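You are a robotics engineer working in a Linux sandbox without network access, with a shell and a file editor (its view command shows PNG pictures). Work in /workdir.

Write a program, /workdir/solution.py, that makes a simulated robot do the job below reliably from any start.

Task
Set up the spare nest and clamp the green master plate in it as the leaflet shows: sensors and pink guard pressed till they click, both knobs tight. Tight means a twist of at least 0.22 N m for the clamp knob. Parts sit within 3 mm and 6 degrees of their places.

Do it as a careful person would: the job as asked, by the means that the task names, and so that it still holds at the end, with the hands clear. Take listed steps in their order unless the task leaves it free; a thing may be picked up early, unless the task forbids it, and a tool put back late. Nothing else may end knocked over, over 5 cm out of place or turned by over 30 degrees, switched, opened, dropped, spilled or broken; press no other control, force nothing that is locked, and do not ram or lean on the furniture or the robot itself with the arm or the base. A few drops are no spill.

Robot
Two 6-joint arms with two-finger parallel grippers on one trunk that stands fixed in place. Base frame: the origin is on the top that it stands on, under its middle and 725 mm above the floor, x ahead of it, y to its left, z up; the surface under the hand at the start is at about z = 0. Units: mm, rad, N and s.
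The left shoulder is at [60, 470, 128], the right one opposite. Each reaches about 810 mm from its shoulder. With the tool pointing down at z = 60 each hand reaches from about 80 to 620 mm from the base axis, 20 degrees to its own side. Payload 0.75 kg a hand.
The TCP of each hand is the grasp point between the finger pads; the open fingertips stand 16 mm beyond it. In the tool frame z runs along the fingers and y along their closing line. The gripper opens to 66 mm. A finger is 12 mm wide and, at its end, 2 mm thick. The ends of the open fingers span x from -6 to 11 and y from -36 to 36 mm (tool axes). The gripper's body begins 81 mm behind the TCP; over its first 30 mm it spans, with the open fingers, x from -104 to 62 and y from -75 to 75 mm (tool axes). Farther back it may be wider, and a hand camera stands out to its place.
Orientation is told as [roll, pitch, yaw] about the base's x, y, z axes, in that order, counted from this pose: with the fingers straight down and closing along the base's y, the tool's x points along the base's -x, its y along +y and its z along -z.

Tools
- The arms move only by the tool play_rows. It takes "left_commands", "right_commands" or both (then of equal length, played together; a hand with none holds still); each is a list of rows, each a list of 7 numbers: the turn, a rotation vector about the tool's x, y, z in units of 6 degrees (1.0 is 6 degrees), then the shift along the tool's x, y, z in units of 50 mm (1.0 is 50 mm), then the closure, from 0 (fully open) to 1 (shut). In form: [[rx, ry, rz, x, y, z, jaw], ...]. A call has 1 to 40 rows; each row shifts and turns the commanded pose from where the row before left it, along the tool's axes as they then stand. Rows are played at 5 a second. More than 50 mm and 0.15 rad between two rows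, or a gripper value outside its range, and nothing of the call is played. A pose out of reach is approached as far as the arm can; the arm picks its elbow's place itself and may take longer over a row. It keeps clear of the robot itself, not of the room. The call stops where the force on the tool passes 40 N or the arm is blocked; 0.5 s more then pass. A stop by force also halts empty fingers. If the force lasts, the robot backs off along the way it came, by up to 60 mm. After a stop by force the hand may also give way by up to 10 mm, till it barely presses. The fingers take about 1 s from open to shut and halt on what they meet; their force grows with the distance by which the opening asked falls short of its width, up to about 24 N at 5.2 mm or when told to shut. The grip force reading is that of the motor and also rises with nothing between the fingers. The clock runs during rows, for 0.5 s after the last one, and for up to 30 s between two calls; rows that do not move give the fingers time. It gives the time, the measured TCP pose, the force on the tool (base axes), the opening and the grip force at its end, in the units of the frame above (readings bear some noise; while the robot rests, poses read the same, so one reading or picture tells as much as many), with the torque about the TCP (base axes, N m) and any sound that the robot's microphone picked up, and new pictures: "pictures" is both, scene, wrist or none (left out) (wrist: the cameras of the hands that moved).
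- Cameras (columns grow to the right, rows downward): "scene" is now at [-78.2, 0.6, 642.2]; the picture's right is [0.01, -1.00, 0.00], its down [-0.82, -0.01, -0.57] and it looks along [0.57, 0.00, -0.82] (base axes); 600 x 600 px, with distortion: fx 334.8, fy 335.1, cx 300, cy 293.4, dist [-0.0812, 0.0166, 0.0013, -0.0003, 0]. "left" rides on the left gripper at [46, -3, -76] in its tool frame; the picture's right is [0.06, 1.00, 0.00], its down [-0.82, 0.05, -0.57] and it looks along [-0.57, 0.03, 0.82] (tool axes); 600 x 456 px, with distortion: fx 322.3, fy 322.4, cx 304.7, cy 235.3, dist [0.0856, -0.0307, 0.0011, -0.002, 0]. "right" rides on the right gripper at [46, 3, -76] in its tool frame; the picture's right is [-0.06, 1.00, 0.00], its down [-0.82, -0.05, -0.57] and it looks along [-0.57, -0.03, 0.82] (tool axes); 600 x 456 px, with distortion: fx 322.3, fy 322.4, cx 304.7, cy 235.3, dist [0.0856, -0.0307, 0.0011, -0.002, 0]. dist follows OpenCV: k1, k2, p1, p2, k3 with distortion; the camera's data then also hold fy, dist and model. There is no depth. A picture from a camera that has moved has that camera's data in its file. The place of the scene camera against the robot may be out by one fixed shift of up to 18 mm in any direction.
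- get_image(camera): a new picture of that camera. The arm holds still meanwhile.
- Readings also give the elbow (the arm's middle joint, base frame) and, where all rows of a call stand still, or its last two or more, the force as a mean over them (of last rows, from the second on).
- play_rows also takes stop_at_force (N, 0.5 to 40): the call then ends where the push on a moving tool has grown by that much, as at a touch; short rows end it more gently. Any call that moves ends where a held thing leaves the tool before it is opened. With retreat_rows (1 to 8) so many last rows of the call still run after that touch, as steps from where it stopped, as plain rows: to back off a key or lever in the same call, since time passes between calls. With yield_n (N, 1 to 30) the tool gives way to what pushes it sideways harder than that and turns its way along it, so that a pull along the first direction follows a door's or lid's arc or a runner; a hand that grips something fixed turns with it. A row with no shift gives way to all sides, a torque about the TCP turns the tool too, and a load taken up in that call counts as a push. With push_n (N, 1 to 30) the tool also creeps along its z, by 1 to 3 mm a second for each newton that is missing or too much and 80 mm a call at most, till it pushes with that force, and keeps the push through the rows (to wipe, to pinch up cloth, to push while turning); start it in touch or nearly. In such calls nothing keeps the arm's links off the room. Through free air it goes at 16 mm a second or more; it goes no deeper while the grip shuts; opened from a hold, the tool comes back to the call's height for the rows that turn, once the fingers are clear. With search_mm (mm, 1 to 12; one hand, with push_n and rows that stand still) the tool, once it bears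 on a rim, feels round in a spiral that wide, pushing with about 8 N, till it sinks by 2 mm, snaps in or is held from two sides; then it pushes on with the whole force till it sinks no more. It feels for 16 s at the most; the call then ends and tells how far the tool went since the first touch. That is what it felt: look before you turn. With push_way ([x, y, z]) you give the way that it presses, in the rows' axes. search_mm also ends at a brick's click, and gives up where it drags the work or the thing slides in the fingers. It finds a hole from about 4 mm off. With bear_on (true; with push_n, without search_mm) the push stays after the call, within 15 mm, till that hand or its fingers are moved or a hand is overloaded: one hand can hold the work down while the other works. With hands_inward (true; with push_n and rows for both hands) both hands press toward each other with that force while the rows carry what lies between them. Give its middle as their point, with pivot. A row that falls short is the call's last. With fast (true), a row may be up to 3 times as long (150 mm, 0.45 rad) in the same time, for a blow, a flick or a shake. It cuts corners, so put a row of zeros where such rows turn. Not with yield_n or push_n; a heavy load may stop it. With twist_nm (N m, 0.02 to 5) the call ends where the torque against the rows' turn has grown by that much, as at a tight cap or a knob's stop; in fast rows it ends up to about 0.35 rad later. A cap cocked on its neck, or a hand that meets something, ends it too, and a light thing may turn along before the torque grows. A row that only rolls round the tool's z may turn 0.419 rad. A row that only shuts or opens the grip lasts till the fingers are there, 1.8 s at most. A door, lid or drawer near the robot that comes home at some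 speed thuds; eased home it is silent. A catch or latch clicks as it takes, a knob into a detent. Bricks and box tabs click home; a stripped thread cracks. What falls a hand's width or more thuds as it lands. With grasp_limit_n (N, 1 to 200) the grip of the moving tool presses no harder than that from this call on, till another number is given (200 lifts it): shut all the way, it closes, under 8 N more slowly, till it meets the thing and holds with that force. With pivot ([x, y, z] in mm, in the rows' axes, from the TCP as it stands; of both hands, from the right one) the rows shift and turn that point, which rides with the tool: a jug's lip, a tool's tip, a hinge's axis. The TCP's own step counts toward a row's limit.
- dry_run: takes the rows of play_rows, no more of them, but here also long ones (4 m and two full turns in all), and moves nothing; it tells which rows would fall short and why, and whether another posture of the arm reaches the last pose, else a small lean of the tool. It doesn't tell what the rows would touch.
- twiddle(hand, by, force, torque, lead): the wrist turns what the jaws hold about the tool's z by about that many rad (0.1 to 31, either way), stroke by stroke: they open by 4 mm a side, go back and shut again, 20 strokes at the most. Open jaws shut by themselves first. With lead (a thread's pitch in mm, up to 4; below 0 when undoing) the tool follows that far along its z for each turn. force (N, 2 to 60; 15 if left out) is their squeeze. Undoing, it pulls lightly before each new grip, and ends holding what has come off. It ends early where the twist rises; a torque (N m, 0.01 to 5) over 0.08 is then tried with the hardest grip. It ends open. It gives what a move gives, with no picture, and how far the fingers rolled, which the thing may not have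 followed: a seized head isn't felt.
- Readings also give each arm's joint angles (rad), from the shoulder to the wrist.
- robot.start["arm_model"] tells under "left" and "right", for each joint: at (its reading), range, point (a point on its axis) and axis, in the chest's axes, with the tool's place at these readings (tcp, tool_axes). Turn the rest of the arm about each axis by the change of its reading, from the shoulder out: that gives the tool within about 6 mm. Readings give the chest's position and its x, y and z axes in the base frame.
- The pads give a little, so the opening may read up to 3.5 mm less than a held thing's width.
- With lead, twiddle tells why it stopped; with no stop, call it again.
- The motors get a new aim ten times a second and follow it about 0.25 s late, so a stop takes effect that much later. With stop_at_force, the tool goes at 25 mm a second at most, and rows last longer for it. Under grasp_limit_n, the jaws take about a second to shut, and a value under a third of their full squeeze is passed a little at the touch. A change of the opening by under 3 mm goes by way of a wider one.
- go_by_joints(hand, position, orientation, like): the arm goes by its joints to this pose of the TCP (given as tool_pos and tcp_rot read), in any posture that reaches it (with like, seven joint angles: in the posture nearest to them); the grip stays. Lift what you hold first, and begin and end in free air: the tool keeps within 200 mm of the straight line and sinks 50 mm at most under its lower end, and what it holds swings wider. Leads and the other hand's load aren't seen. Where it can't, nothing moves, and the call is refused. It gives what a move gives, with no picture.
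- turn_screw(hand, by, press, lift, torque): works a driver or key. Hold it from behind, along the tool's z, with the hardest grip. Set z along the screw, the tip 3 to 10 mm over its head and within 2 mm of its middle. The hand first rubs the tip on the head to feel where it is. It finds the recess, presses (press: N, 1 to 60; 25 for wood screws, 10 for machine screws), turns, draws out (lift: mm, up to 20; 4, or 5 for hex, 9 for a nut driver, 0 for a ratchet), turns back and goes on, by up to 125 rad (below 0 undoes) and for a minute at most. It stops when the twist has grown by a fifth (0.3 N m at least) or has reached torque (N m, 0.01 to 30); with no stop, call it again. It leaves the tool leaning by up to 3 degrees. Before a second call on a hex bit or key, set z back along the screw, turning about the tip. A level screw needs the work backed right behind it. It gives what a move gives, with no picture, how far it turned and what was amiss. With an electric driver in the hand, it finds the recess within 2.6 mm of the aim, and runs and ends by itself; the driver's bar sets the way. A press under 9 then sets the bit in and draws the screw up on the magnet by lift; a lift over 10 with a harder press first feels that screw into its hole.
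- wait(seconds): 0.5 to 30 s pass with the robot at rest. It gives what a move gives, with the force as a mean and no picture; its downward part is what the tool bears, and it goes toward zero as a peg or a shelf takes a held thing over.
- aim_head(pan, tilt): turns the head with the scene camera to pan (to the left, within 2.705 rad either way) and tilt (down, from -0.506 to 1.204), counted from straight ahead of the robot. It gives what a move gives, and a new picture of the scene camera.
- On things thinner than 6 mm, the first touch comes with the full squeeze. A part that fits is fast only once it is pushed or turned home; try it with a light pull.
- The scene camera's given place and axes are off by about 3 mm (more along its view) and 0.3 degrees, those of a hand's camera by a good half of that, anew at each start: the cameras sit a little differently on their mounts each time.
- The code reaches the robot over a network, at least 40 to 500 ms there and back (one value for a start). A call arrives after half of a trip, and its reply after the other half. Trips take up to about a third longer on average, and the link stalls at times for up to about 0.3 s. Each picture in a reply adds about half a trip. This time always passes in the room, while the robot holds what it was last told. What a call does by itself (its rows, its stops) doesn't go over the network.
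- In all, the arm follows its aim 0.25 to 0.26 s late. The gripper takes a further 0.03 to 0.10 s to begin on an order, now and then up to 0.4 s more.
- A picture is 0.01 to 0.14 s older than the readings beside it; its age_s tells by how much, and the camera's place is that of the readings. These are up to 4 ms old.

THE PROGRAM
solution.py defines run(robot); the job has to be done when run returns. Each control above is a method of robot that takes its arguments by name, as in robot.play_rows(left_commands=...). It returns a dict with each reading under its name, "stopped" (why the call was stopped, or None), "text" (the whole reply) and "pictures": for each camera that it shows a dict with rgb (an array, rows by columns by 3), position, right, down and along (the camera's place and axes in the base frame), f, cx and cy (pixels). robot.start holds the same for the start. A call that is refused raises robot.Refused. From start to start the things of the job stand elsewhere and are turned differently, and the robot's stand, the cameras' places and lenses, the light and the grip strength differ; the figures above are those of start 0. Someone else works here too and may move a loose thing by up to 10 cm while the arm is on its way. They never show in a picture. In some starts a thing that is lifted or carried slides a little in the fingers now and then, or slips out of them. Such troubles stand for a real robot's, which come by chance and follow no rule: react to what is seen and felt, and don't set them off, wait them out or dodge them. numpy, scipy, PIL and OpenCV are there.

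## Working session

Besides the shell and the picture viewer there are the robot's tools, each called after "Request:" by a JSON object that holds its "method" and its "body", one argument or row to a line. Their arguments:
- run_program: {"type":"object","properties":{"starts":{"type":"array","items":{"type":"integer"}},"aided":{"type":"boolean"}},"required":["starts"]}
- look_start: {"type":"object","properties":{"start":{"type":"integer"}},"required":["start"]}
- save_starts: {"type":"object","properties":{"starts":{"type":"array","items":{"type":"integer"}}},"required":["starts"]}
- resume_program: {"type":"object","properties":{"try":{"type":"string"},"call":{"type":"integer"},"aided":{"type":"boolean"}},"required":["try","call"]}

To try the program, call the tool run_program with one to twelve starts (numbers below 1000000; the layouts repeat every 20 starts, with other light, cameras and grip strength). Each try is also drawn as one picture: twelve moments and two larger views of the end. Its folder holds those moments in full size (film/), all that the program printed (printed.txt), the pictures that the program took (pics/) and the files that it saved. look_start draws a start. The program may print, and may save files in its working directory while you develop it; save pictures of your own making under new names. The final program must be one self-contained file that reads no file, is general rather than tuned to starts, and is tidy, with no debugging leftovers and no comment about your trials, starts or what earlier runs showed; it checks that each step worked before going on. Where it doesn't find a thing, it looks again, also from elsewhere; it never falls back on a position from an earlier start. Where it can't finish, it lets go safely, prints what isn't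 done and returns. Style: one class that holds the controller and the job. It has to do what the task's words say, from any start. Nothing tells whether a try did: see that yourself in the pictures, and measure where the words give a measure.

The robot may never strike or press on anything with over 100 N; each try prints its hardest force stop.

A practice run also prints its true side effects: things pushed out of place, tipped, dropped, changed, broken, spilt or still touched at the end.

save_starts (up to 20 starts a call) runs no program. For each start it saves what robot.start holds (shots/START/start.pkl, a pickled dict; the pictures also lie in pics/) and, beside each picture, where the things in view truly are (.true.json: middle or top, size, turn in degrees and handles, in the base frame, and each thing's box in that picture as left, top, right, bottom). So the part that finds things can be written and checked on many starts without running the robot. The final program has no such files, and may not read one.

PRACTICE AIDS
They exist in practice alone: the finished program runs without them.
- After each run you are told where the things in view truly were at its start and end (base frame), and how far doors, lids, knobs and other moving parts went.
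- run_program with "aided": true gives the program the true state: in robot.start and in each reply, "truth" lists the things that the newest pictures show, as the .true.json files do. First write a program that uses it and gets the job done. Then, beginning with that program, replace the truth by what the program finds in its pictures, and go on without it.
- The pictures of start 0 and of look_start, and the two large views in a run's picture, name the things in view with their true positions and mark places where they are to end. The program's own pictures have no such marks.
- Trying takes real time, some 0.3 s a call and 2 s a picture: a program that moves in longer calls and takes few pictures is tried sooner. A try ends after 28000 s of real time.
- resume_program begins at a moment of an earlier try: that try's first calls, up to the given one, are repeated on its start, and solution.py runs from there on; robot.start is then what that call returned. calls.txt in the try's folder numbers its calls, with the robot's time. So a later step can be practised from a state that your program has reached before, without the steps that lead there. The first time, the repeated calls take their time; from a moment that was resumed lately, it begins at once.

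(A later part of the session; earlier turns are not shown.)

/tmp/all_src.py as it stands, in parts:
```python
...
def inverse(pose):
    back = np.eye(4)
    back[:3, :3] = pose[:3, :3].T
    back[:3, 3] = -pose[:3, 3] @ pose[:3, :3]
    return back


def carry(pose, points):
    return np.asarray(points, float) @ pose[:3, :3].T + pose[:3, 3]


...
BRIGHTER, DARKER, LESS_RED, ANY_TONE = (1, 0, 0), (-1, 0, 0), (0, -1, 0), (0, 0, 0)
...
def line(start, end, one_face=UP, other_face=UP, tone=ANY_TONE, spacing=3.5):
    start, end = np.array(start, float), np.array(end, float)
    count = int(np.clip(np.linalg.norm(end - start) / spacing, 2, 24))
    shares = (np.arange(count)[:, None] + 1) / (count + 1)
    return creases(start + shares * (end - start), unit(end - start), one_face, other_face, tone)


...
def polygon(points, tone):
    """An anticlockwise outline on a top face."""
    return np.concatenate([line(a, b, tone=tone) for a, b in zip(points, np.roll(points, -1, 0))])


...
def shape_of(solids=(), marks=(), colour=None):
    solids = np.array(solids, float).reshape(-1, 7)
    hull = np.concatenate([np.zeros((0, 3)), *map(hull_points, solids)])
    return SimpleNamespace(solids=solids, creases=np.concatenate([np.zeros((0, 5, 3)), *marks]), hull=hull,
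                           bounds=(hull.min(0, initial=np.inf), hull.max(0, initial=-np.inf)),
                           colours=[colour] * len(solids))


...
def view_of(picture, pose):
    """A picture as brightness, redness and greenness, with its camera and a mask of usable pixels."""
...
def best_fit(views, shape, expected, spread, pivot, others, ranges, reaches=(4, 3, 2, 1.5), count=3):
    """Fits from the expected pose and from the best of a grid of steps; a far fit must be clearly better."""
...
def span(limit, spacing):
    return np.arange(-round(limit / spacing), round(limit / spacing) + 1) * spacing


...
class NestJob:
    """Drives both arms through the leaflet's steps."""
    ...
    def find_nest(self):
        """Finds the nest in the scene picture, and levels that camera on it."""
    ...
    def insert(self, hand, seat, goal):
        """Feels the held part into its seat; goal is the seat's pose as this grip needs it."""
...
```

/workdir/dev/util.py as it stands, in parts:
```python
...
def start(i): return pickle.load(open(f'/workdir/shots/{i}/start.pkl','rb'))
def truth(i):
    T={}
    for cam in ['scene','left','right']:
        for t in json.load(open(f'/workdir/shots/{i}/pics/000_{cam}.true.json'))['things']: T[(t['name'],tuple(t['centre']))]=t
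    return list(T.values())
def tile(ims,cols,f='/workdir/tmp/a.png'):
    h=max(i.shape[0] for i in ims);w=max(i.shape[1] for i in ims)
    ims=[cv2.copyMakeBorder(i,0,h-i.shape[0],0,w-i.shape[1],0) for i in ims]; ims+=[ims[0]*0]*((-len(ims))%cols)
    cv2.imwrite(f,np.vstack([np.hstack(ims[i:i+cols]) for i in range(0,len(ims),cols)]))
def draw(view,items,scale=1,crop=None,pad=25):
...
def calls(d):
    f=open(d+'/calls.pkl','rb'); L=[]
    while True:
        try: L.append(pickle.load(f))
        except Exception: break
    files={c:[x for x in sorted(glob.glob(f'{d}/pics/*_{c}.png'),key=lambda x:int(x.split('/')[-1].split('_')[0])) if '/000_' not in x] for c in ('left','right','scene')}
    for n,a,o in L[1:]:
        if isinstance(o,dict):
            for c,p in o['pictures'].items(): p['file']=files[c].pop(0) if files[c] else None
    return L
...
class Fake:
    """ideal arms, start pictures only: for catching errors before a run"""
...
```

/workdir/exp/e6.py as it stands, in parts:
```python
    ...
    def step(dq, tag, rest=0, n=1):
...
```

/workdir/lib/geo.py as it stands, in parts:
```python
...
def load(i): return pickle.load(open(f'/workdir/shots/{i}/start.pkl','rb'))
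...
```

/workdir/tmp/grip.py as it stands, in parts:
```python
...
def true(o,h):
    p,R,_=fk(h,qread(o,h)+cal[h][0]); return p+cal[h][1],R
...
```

View /workdir/tmp/a.png

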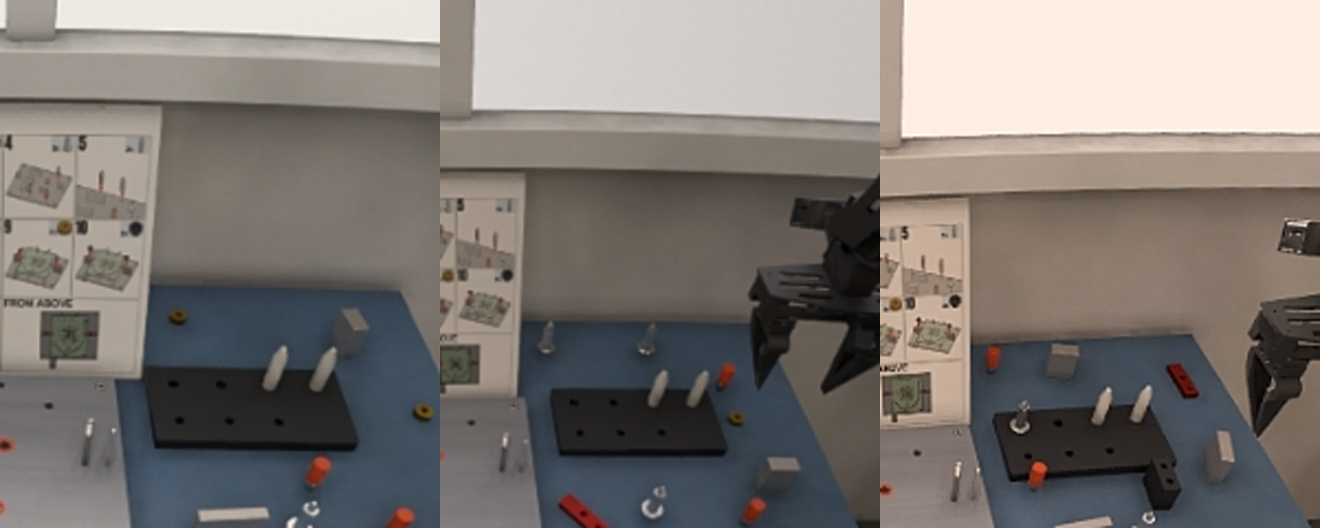

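```bash
cd /workdir; python - <<'E'
import sys; sys.path.insert(0,'/workdir/dev')
from util import *
for i in (9,4):
    print(i,[(t['name'].split()[-1],np.round(t['centre']).astype(int).tolist()) for t in truth(i)])
print(json.load(open('shots/9/pics/000_scene.true.json')).keys())
for i in range(20):
    print(i,[np.round(t['centre']).astype(int).tolist() for t in truth(i) if 'post' in t['name'] or 'plate' in t['name']])
E
```

```text
9 [('pin', [660, -170, 29]), ('pin', [348, -271, 29]), ('pin', [659, -328, 29]), ('post', [533, -311, 41]), ('post', [533, -369, 41]), ('block', [110, 66, 25]), ('block', [154, -116, 25]), ('block', [393, -446, 25]), ('pillar', [55, -177, 22]), ('finger', [216, -469, 5]), ('collar', [266, -194, 5]), ('pillar', [271, -412, 22]), ('finger', [342, -183, 5]), ('collar', [513, -435, 5]), ('plate', [366, 380, 48]), ('sensor', [332, -393, 23])]
4 [('pin', [335, -355, 29]), ('pin', [532, -246, 34]), ('pin', [267, -237, 29]), ('post', [533, -361, 41]), ('post', [533, -419, 41]), ('block', [332, -272, 25]), ('block', [442, -503, 25]), ('block', [655, -340, 25]), ('pillar', [406, -407, 22]), ('finger', [619, -530, 5]), ('collar', [291, -437, 5]), ('pillar', [251, -514, 22]), ('finger', [127, -127, 5]), ('collar', [267, -346, 5]), ('plate', [366, 330, 48]), ('sensor', [667, -234, 23])]
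dict_keys(['time_s', 'things'])
0 [[533, -311, 41], [533, -369, 41], [366, 380, 48]]
1 [[533, -311, 41], [533, -369, 41], [366, 380, 48]]
2 [[533, -311, 41], [533, -369, 41], [366, 380, 48]]
3 [[533, -311, 41], [533, -369, 41], [366, 380, 48]]
4 [[533, -361, 41], [533, -419, 41], [366, 330, 48]]
5 [[533, -311, 41], [533, -369, 41], [366, 380, 48]]
6 [[533, -311, 41], [533, -369, 41], [366, 380, 48]]
7 [[533, -311, 41], [533, -369, 41], [366, 380, 48]]
8 [[533, -311, 41], [533, -369, 41], [366, 380, 48]]
9 [[533, -311, 41], [533, -369, 41], [366, 380, 48]]
10 [[533, -311, 41], [533, -369, 41], [366, 380, 48]]
11 [[533, -311, 41], [533, -369, 41], [366, 380, 48]]
12 [[533, -311, 41], [533, -369, 41], [366, 380, 48]]
13 [[533, -311, 41], [533, -369, 41], [366, 380, 48]]
14 [[533, -311, 41], [533, -369, 41], [366, 380, 48]]
15 [[533, -311, 41], [533, -369, 41], [366, 380, 48]]
16 [[533, -311, 41], [533, -369, 41], [366, 380, 48]]
17 [[533, -311, 41], [533, -369, 41], [366, 380, 48]]
18 [[533, -311, 41], [533, -369, 41], [366, 380, 48]]
19 [[533, -311, 41], [533, -369, 41], [366, 380, 48]]
```

```bash
cd /workdir; cat > tmp/leaf.py <<'E'
import sys; sys.path.insert(0,'/workdir/dev')
from util import *
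ims=[]
for i in (0,9,4,13,10,5):
    j=NestJob(Fake(i)); j.find_nest()
    v=view_of(j.robot.start['pictures']['scene'],j.scene_pose); N=j.nest.pose
    out=[]
    for side in (-1,1):
        sh=shape_of(marks=[line((165,side*210,3),(345,side*210,245))])
        f=best_fit([v],sh,N,[.01,20,.01,1e-5,1e-5,.05],carry(N,[165,side*210,3]),(),(0,span(20,1),0,0,0,span(.05,.01)),reaches=(2,1.5,1.5))
        out.append((sh,f.pose)); print(i,N[:2,3].round(),'side',side,'%.2f'%f.share,carry(inverse(N)@f.pose,[(165,side*210,3),(345,side*210,245)])[:,1])
    out.append((shape_of(marks=[line((165,-210,3),(165,210,3)),line((345,-210,245),(345,210,245)),line((345,-600,0),(345,-220,0)),line((285,-600,285),(285,400,285)),line((285,-600,325),(285,400,325)),line((345,-600,325),(345,400,325))]),N))
    ims.append(draw(v,out,2,(carry(N,[250.,-200,150]),110)))
tile(ims,3)
E
python tmp/leaf.py
```

```text
0 [414.  45.] side -1 1.00 [-212.4  -218.36]
0 [414.  45.] side 1 1.00 [214.13 222.99]
9 [413.  50.] side -1 0.08 [-209.79 -209.61]
9 [413.  50.] side 1 0.42 [190.74 180.81]
4 [401. -14.] side -1 1.00 [-183.32 -189.13]
4 [401. -14.] side 1 0.79 [236.23 238.03]
13 [399.  62.] side -1 1.00 [-212.18 -217.48]
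13 [399.  62.] side 1 0.42 [214.98 221.48]
10 [395.  43.] side -1 1.00 [-196.41 -203.37]
10 [395.  43.] side 1 1.00 [231.65 239.78]
5 [408.  39.] side -1 1.00 [-212.72 -218.52]
5 [408.  39.] side 1 1.00 [213.94 223.44]
```

View /workdir/tmp/a.png

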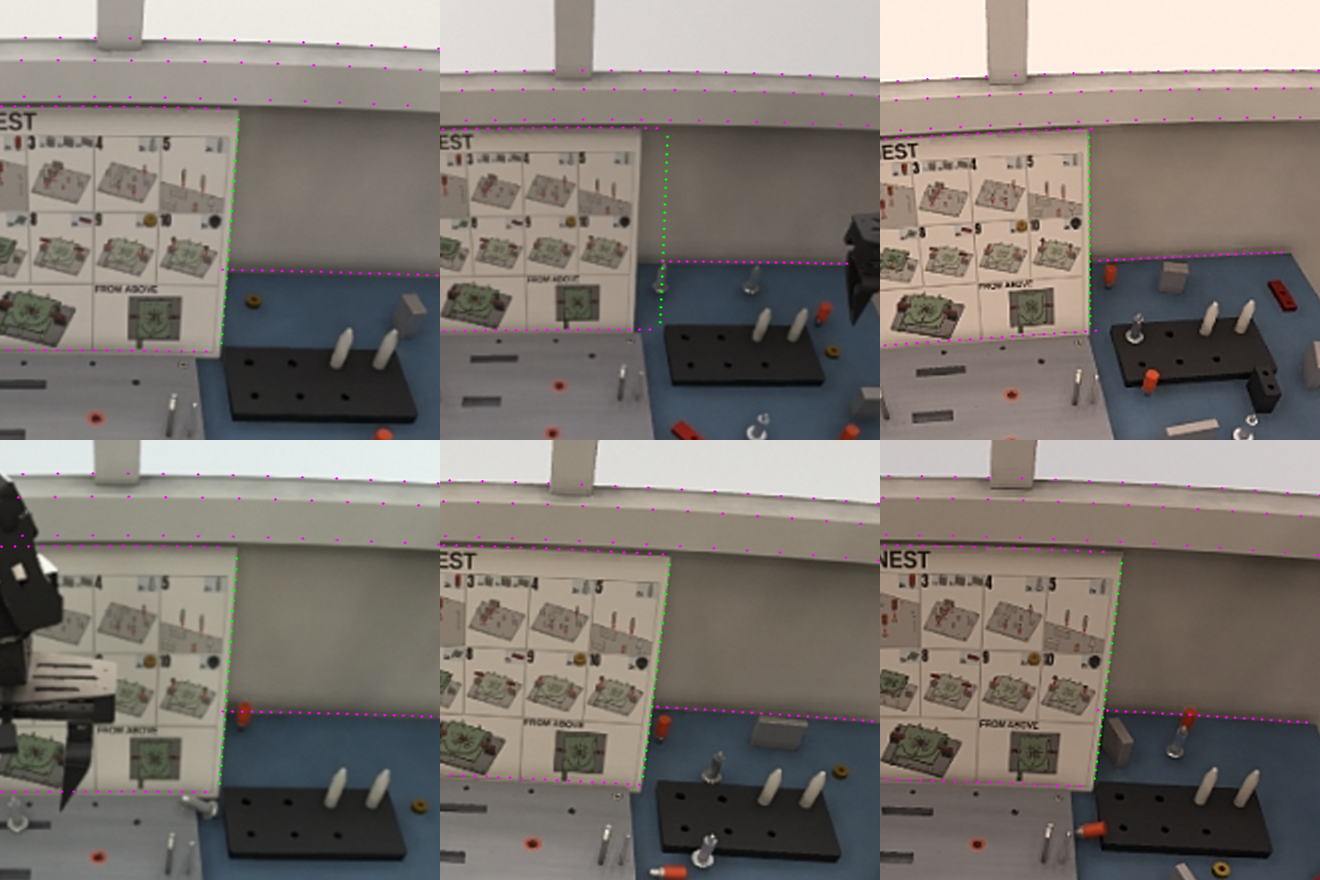

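```bash
cd /workdir; cat > tmp/leaf.py <<'E'
import sys; sys.path.insert(0,'/workdir/dev')
from util import *
C=np.array([(153,-210,6),(304,-210,263),(304,210,263),(153,210,6)],float)
sh=shape_of(marks=[polygon(C,DARKER)[np.r_[:24,48:72]]])
for i in range(20):
    j=NestJob(Fake(i)); j.find_nest()
    v=view_of(j.robot.start['pictures']['scene'],j.scene_pose); N=j.nest.pose
    f=best_fit([v],sh,N,[.5,60,.5,1e-3,1e-3,1e-3],N[:3,3],(),(0,span(90,1.5),0,0,0,0),reaches=(2,1.5))
    print(i,'%.2f'%f.share,f.count,f.step[:3])
E
python tmp/leaf.py
```

```text
0 1.00 48 [-0.04  0.26  0.02]
1 0.88 42 [-0.04 -0.33  0.03]
2 1.00 48 [-0.09  0.14  0.06]
3 0.54 26 [-0.05  6.8   0.03]
4 0.98 47 [-0.1  30.45  0.06]
5 1.00 48 [-0.06  0.39  0.04]
6 1.00 48 [-0.05 -0.07  0.03]
7 0.88 42 [-0.01  7.48  0.01]
8 1.00 48 [-0.07 -0.04  0.04]
9 1.00 48 [-0.09 46.37  0.05]
10 0.98 47 [-0.1  16.26  0.06]
11 1.00 48 [-0.06  0.02  0.03]
12 1.00 48 [ 0.06  1.98 -0.04]
13 0.73 35 [-0.03  0.12  0.02]
14 1.00 48 [-0.07 15.48  0.04]
15 0.81 39 [-0.05 -0.19  0.03]
16 0.79 38 [-0.04  0.2   0.03]
17 0.83 40 [-0.01  2.43  0.01]
18 0.88 42 [-0.07 10.    0.04]
19 1.00 48 [-0.08 -0.06  0.05]
```

```bash
cd /workdir; tail -42 exp/k2.py | cut -c1-220; for d in 014_start0 015_start0; do echo == $d; grep -i -A22 "sunk" runs/$d/printed.txt runs/$d/notes.txt 2>/dev/null | cut -d: -f2- | sed 's/^runs[^ ]*txt-//' | cut -c1-170 | head -26; done
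```

```text
def txt(r): return ' | '.join(l for l in r['text'].split('\n') if not l.startswith(('left', 'chest', 'head', 'right_el', 'right_tool', 'right_tcp', 'right_joint ')))
def roll(j, h, to, pace=0.41, pre=(), post=(), **o):
    a = j.arms[h]; n = int(abs(to-a.aim[5])/pace)+1
    rows = [[0.]*6+[x] for x in pre]+[[0, 0, float((to-a.aim[5])/n/np.radians(6)), 0, 0, 0, a.jaw]]*n+[[0.]*6+[x] for x in post]
    r = j.robot.play_rows(**{h+'_commands': rows}, **o); j.take_readings(r); a.aim = np.r_[a.aim[:5], to]
    if r['stopped']: a.aim = a.q+np.mean(dead_band(a.q), 0)
    return r
def run(robot):
    j = Exp.__new__(Exp); vars(j).update(STATE); j.robot = robot; h = 'right'; a = j.arms[h]
    seat = j.steps[8][0].pose; knob = a.held
    def where(tag, r):
        t = j.tool(h); j.log(tag, t[:3, 3]-seat[:3, 3], 'tilt', np.degrees(t[:2, 2]), 'q6 %.2f' % a.q[5], 'lead', 1e3*(a.aim-a.q), txt(r))
    def see():
        v = j.look(h)
        f = best_fit([v], knob.shape, knob.pose, [1.5, 1.5, 3, .03, .03, .001], carry(knob.pose, [0, 0, 15]), (), (span(2, 1), span(2, 1), span(4, .5), 0, 0, 0))
        j.note('measure', v, knob, f); j.log('   knob at', f.pose[:3, 3]-seat[:3, 3], np.degrees(f.pose[:2, 2])); return f.pose[2, 3]-seat[2, 3]
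    r = roll(j, h, -2.8); where('undo', r)
    r = roll(j, h, 2.8, twist_nm=0.3); where('first', r)
    knob.pose = shift(z=10)@seat; a.held = None
    j.play(h, [a.q+dead_band(a.q)[1]*[0, 1, 1, 0, 0, 0]], rest=2); where('relieved', r)
    for s in range(13):
        a.jaw = 1-48/66
        r = roll(j, h, -2.8, pre=[a.jaw]); where('back', r)
        a.jaw = 1.
        r = roll(j, h, 2.8, pre=[1.], twist_nm=0.3); where('turn', r)
        if r['stopped']: break
    def side():
        a.jaw = 0.; j.play(h, [], rest=1); j.lift(h)
        j.orbit(h, seat[:3, 3], [(75, 25, 1.0, 0, 0)])
    for tw, pace in ((0.3, 0.1), (0.3, 0.41), (0.6, 0.1), (1.5, 0.2)):
        a.jaw = 1-48/66
        r = roll(j, h, 0, pre=[a.jaw]); where('back', r); knob.pose = shift(z=4)@seat; see()
        a.jaw = 1.
        r = roll(j, h, 2.0, pace, pre=[1.], twist_nm=tw); where('again %s' % tw, r)
    side(); j.orbit(h, seat[:3, 3], [(60, 70, 0.5, 0, 0)]); see(); j.park(h); robot.get_image(camera='scene')
== 014_start0
30   sunk [1.46 1.4  1.38] [ 0.12 -0.3  -0.57] q3 0.90 lead2 -5 
31 held sensor share 0.51 n 28 step [-0.01 -0.03 -0.01] [-0.   -0.03  0.  ] sd [0.29 0.13 0.72]
31 nest nest share 0.92 n 61 step [ 1.1  -0.02 -0.37] [ 0.01 -0.02  0.01] sd [0.15 0.17 0.27]
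31   seen [1.07 1.34 1.4 ] [ 0.08 -0.36 -0.52] q3 0.90 lead2 -5 
 snap
35 measure sensor share 0.66 n 82 step [-0.18 -0.94  0.31] [ 0.03 -0.02 -0.  ] sd [0.12 0.17 0.42]
35 plan pin right 0.23 lean 0 w 15 [ 247.2  -108.08    0.  ] [296.32 -49.91   5.  ] True
37 measure pin share 0.56 n 78 step [ 0.7   1.14 -1.39] [ 0.12 -0.11  0.  ] sd [0.12 0.2  0.7 ]
41 pre [ 1.45 -0.39  1.58] [-0.4  -0.09  0.18]
44 held pin share 0.54 n 41 step [-0.42 -0.02  0.28] [ 0.03 -1.2   0.  ] sd [0.26 0.1  0.64]
46 held pin share 0.61 n 46 step [0.03 0.05 0.45] [ 0.09 -1.06  0.  ] sd [0.22 0.09 0.49]
46 nest nest share 0.75 n 62 step [ 0.27  0.29 -0.7 ] [-0.09  0.03 -0.13] sd [0.17 0.25 0.57]
51 above (0, 0) [-0.78  0.6  16.76] [ 0.56 -0.05 -0.09] q3 1.34 lead2 -45 
52   sunk [ 0.92  0.73 -0.27] [-0.3   0.1   0.17] q3 1.34 lead2 -4 
53 held pin share 0.62 n 47 step [-0.13 -0.09  0.3 ] [-0.02 -0.32  0.  ] sd [0.22 0.1  0.5 ]
53 nest nest share 0.67 n 4 step [ 1.01 -0.   -0.08] [-0.    0.   -0.02] sd [0.21 1.5  1.5 ]
53   seen [ 0.36  1.21 -1.2 ] [-0.1  -0.01  0.05] q3 1.34 lead2 -4 
55 held pin share 0.62 n 47 step [-0.08 -0.01  0.15] [-0.01  0.03 -0.  ] sd [0.21 0.1  0.47]
55 nest nest share 0.86 n 85 step [ 0.44  0.95 -0.8 ] [-0.16  0.07 -0.26] sd [0.15 0.2  0.5 ]
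58 above (0, 0) [ 0.24 -0.08 15.  ] [ 0.17 -0.11  0.12] q3 1.32 lead2 -46 
59 held pin share 0.62 n 48 step [-0.07 -0.    0.12] [-0.02  0.1  -0.  ] sd [0.21 0.1  0.47]
59 nest nest share 0.88 n 22 step [ 0.55  0.26 -0.86] [-0.03  0.04  0.02] sd [0.16 0.36 0.78]
59   seen [ 0.14  0.63 14.92] [-0.04 -0.01 -0.16] q3 1.32 lead2 -46 
60   sunk [0.62 0.18 0.3 ] [-0.45  0.09 -0.33] q3 1.33 lead2 0 
62 held pin share 0.61 n 47 step [-0.05 -0.04  0.22] [-0.02 -0.23 -0.  ] sd [0.21 0.1  0.46]
62 nest nest share 0.72 n 48 step [ 0.11  0.03 -1.03] [-0.12  0.05 -0.11] sd [0.15 0.22 0.52]
== 015_start0
95    sunk [ 0.31 -0.2  11.64] [-0.08 -0.08 -0.37]
97    twiddled [-0.07 -0.3   9.56] [  -3.02   -2.13 -120.16]
 [417.4, -82.6, 112.1] | right_tcp_rot: [-0.009, -0.115, -1.278] | right_contact_force: [-8.4, -9.9, -5.3] | right_mean force: [-9.42, -11.42, -5.44] | right_torque: [0.2
98 []
99    twiddled [ 0.34  0.69 67.06] [  -3.     -2.65 -172.77]
 [417.8, -81.2, 169.5] | right_tcp_rot: [0.082, -0.063, -2.218] | right_contact_force: [-11.0, -12.7, -8.0] | right_torque: [0.26, -0.14, 0.04] | right_grip_width: 65.7 |
100 []
101    twiddled [ 0.51  0.59 71.27] [  -2.81   -2.42 -173.12]
 [417.9, -81.3, 173.7] | right_tcp_rot: [0.082, -0.059, -2.225] | right_contact_force: [-4.1, -4.8, -2.8] | right_mean force: [-4.99, -5.29, -2.21] | right_torque: [0.03,
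102 []
103    twiddled [ 0.71  0.58 71.27] [  -2.8    -2.42 -173.11]
 [418.1, -81.3, 173.7] | right_tcp_rot: [0.082, -0.059, -2.225] | right_contact_force: [-3.1, -4.0, -1.6] | right_mean force: [-3.79, -4.49, -1.66] | right_torque: [0.03,
104 []
107 measure knob share 0.43 n 43 step [-1.54 -3.37  0.09] [ 0.01 -0.01 -0.  ]
```

```bash
cd /workdir; for d in 016_start0 017_start0; do echo == $d; grep -h "undo\|first\|turn \|again\|knob at" runs/$d/notes.txt runs/$d/printed.txt 2>/dev/null | sed 's/tilt.*q6/q6/; s/lead \[[^]]*\]//; s/right_contact_force: [^|]*|//; s/time_s[^|]*|//; s/right_grasp.*//; s/(the readings.*measured one//' | cut -c1-250 | head -22; done
```

```text
== 016_start0
1 first [ 0.89  0.94 36.96] q6 2.79    right_torque: [0.11, 0.38, 0.01] | right_grip_width: 32.2 | 
2 back [-0.58  2.01 26.37] q6 -2.79    right_torque: [-0.09, 0.19, 0.0] | right_grip_width: 48.4 | 
3    knob at [0.43 0.1  8.89] [-0.18 -0.01]
4 glide [ 0.04 -0.15 40.46] q6 -2.79    right_torque: [-0.09, 0.19, 0.0] | right_grip_width: 48.4 | 
5 turn [ 0.03  0.14 39.83] q6 2.78    right_torque: [-0.3, 0.16, 0.03] | right_grip_width: 32.4 | 
6 back [ 0.11 -1.84 41.22] q6 -2.80    right_torque: [0.09, -0.08, -0.05] | right_grip_width: 48.4 | 
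7    knob at [0.35 0.12 7.55] [-0.33  0.09]
8 glide [ 1.01  1.84 36.82] q6 -2.79    right_torque: [0.09, -0.08, -0.05] | right_grip_width: 48.4 | 
9 turn [ 0.72  1.85 35.42] q6 2.79    right_torque: [-0.03, 0.58, -0.05] | right_grip_width: 32.6 | 
10 back [ 0.94  3.04 34.43] q6 -2.79    right_torque: [-0.12, -0.03, -0.03] | right_grip_width: 47.4 | 
11    knob at [0.34 0.41 7.68] [ 0.77 -0.46]
12 turn [ 1.07  2.18 32.98] q6 2.78    right_torque: [-0.16, 0.31, 0.0] | right_grip_width: 32.4 | 
13 back [ 1.07  3.15 33.07] q6 -2.79    right_torque: [-0.09, 0.01, 0.01] | right_grip_width: 47.5 | 
14    knob at [ 1.13 -0.32  7.2 ] [-0.33  1.22]
15 turn [ 0.96  2.47 31.43] q6 2.79    right_torque: [0.04, 0.58, 0.0] | right_grip_width: 32.3 | 
16 back [ 0.86  3.16 31.73] q6 -2.79    right_torque: [0.06, -0.15, 0.02] | right_grip_width: 48.6 | 
17    knob at [0.56 0.87 5.74] [ 0.74 -0.62]
18 turn [ 0.86  1.89 30.62] q6 2.78    right_torque: [0.01, 0.47, 0.0] | right_grip_width: 32.5 | 
19 back [ 0.98  3.75 33.01] q6 -2.79    right_torque: [-0.19, 0.23, -0.05] | right_grip_width: 48.6 | 
20    knob at [0.5  0.04 5.73] [-0.11  0.86]
21 turn [ 0.88  2.97 30.55] q6 2.74    right_torque: [-0.25, 0.14, -0.49] | right_grip_width: 32.4 | 
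23    knob at [-0.6   0.83  4.42] [1.08 0.48]
== 017_start0
1 undo [ 0.07  3.2  38.46] q6 -2.79    right_torque: [-0.18, 0.34, -0.09] | right_grip_width: 32.4 | 
2 first [ 0.05 -0.14 36.89] q6 2.78    right_torque: [-0.1, 0.36, 0.04] | right_grip_width: 32.6 | 
3 relieved [-0.05 -0.13 36.71] q6 2.79    right_torque: [-0.1, 0.36, 0.04] | right_grip_width: 32.6 | 
4 back [-0.43 -0.68 32.08] q6 -2.80    right_torque: [-0.05, -0.03, -0.01] | right_grip_width: 48.3 | 
5 turn [-0.01 -1.07 31.  ] q6 2.78    right_torque: [0.35, -0.05, 0.1] | right_grip_width: 32.3 | 
6 back [-0.53 -1.56 30.45] q6 -2.79    right_torque: [-0.12, 0.18, 0.0] | right_grip_width: 48.2 | 
7 turn [-0.22 -0.97 30.26] q6 2.79    right_torque: [0.13, 0.2, 0.02] | right_grip_width: 32.6 | 
8 back [-1.35 -2.13 27.28] q6 -2.79    right_torque: [-0.22, 0.06, -0.04] | right_grip_width: 47.3 | 
9 turn [-0.52 -2.23 26.71] q6 2.78    right_torque: [0.28, 0.17, 0.05] | right_grip_width: 32.5 | 
10 back [-0.32 -1.64 24.76] q6 -2.79    right_torque: [-0.1, 0.09, -0.03] | right_grip_width: 47.6 | 
11 turn [ 0.11 -0.95 24.5 ] q6 2.78    right_torque: [0.37, 0.11, 0.04] | right_grip_width: 32.5 | 
12 back [-0.52 -2.03 24.87] q6 -2.79    right_torque: [0.06, 0.01, -0.01] | right_grip_width: 47.3 | 
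13 turn [-0.09 -1.62 24.65] q6 2.79    right_torque: [0.32, 0.27, 0.07] | right_grip_width: 32.3 | 
14 back [-0.51 -1.83 24.91] q6 -2.79    right_torque: [0.01, 0.09, -0.05] | right_grip_width: 48.2 | 
15 turn [ 0.5  -1.56 24.58] q6 2.34    right_torque: [-0.14, 0.07, -0.63] | right_grip_width: 32.7 | 
16 back [ 0.69 -1.96 24.65] q6 -0.04    right_torque: [0.19, -0.2, 0.01] | right_grip_width: 48.4 | 
17    knob at [-0.05 -0.43  3.9 ] [-0.27 -0.9 ]
18 again 0.3 [-0.8  -0.92 24.22] q6 0.02    right_torque: [-0.21, 0.17, -0.59] | right_grip_width: 32.7 | 
19 back [-0.69 -1.21 22.22] q6 -0.05    right_torque: [-0.28, 0.1, -0.02] | right_grip_width: 48.3 | 
20    knob at [-0.31 -0.85  3.61] [-0.42 -0.86]
21 again 0.3 [-3.58 -4.12 22.61] q6 0.05    right_torque: [0.16, -0.27, -0.7] | right_grip_width: 32.1 | 
22 back [-1.61 -1.68 21.79] q6 -0.05    right_torque: [0.18, -0.24, 0.01] | right_grip_width: 47.8 | 
```

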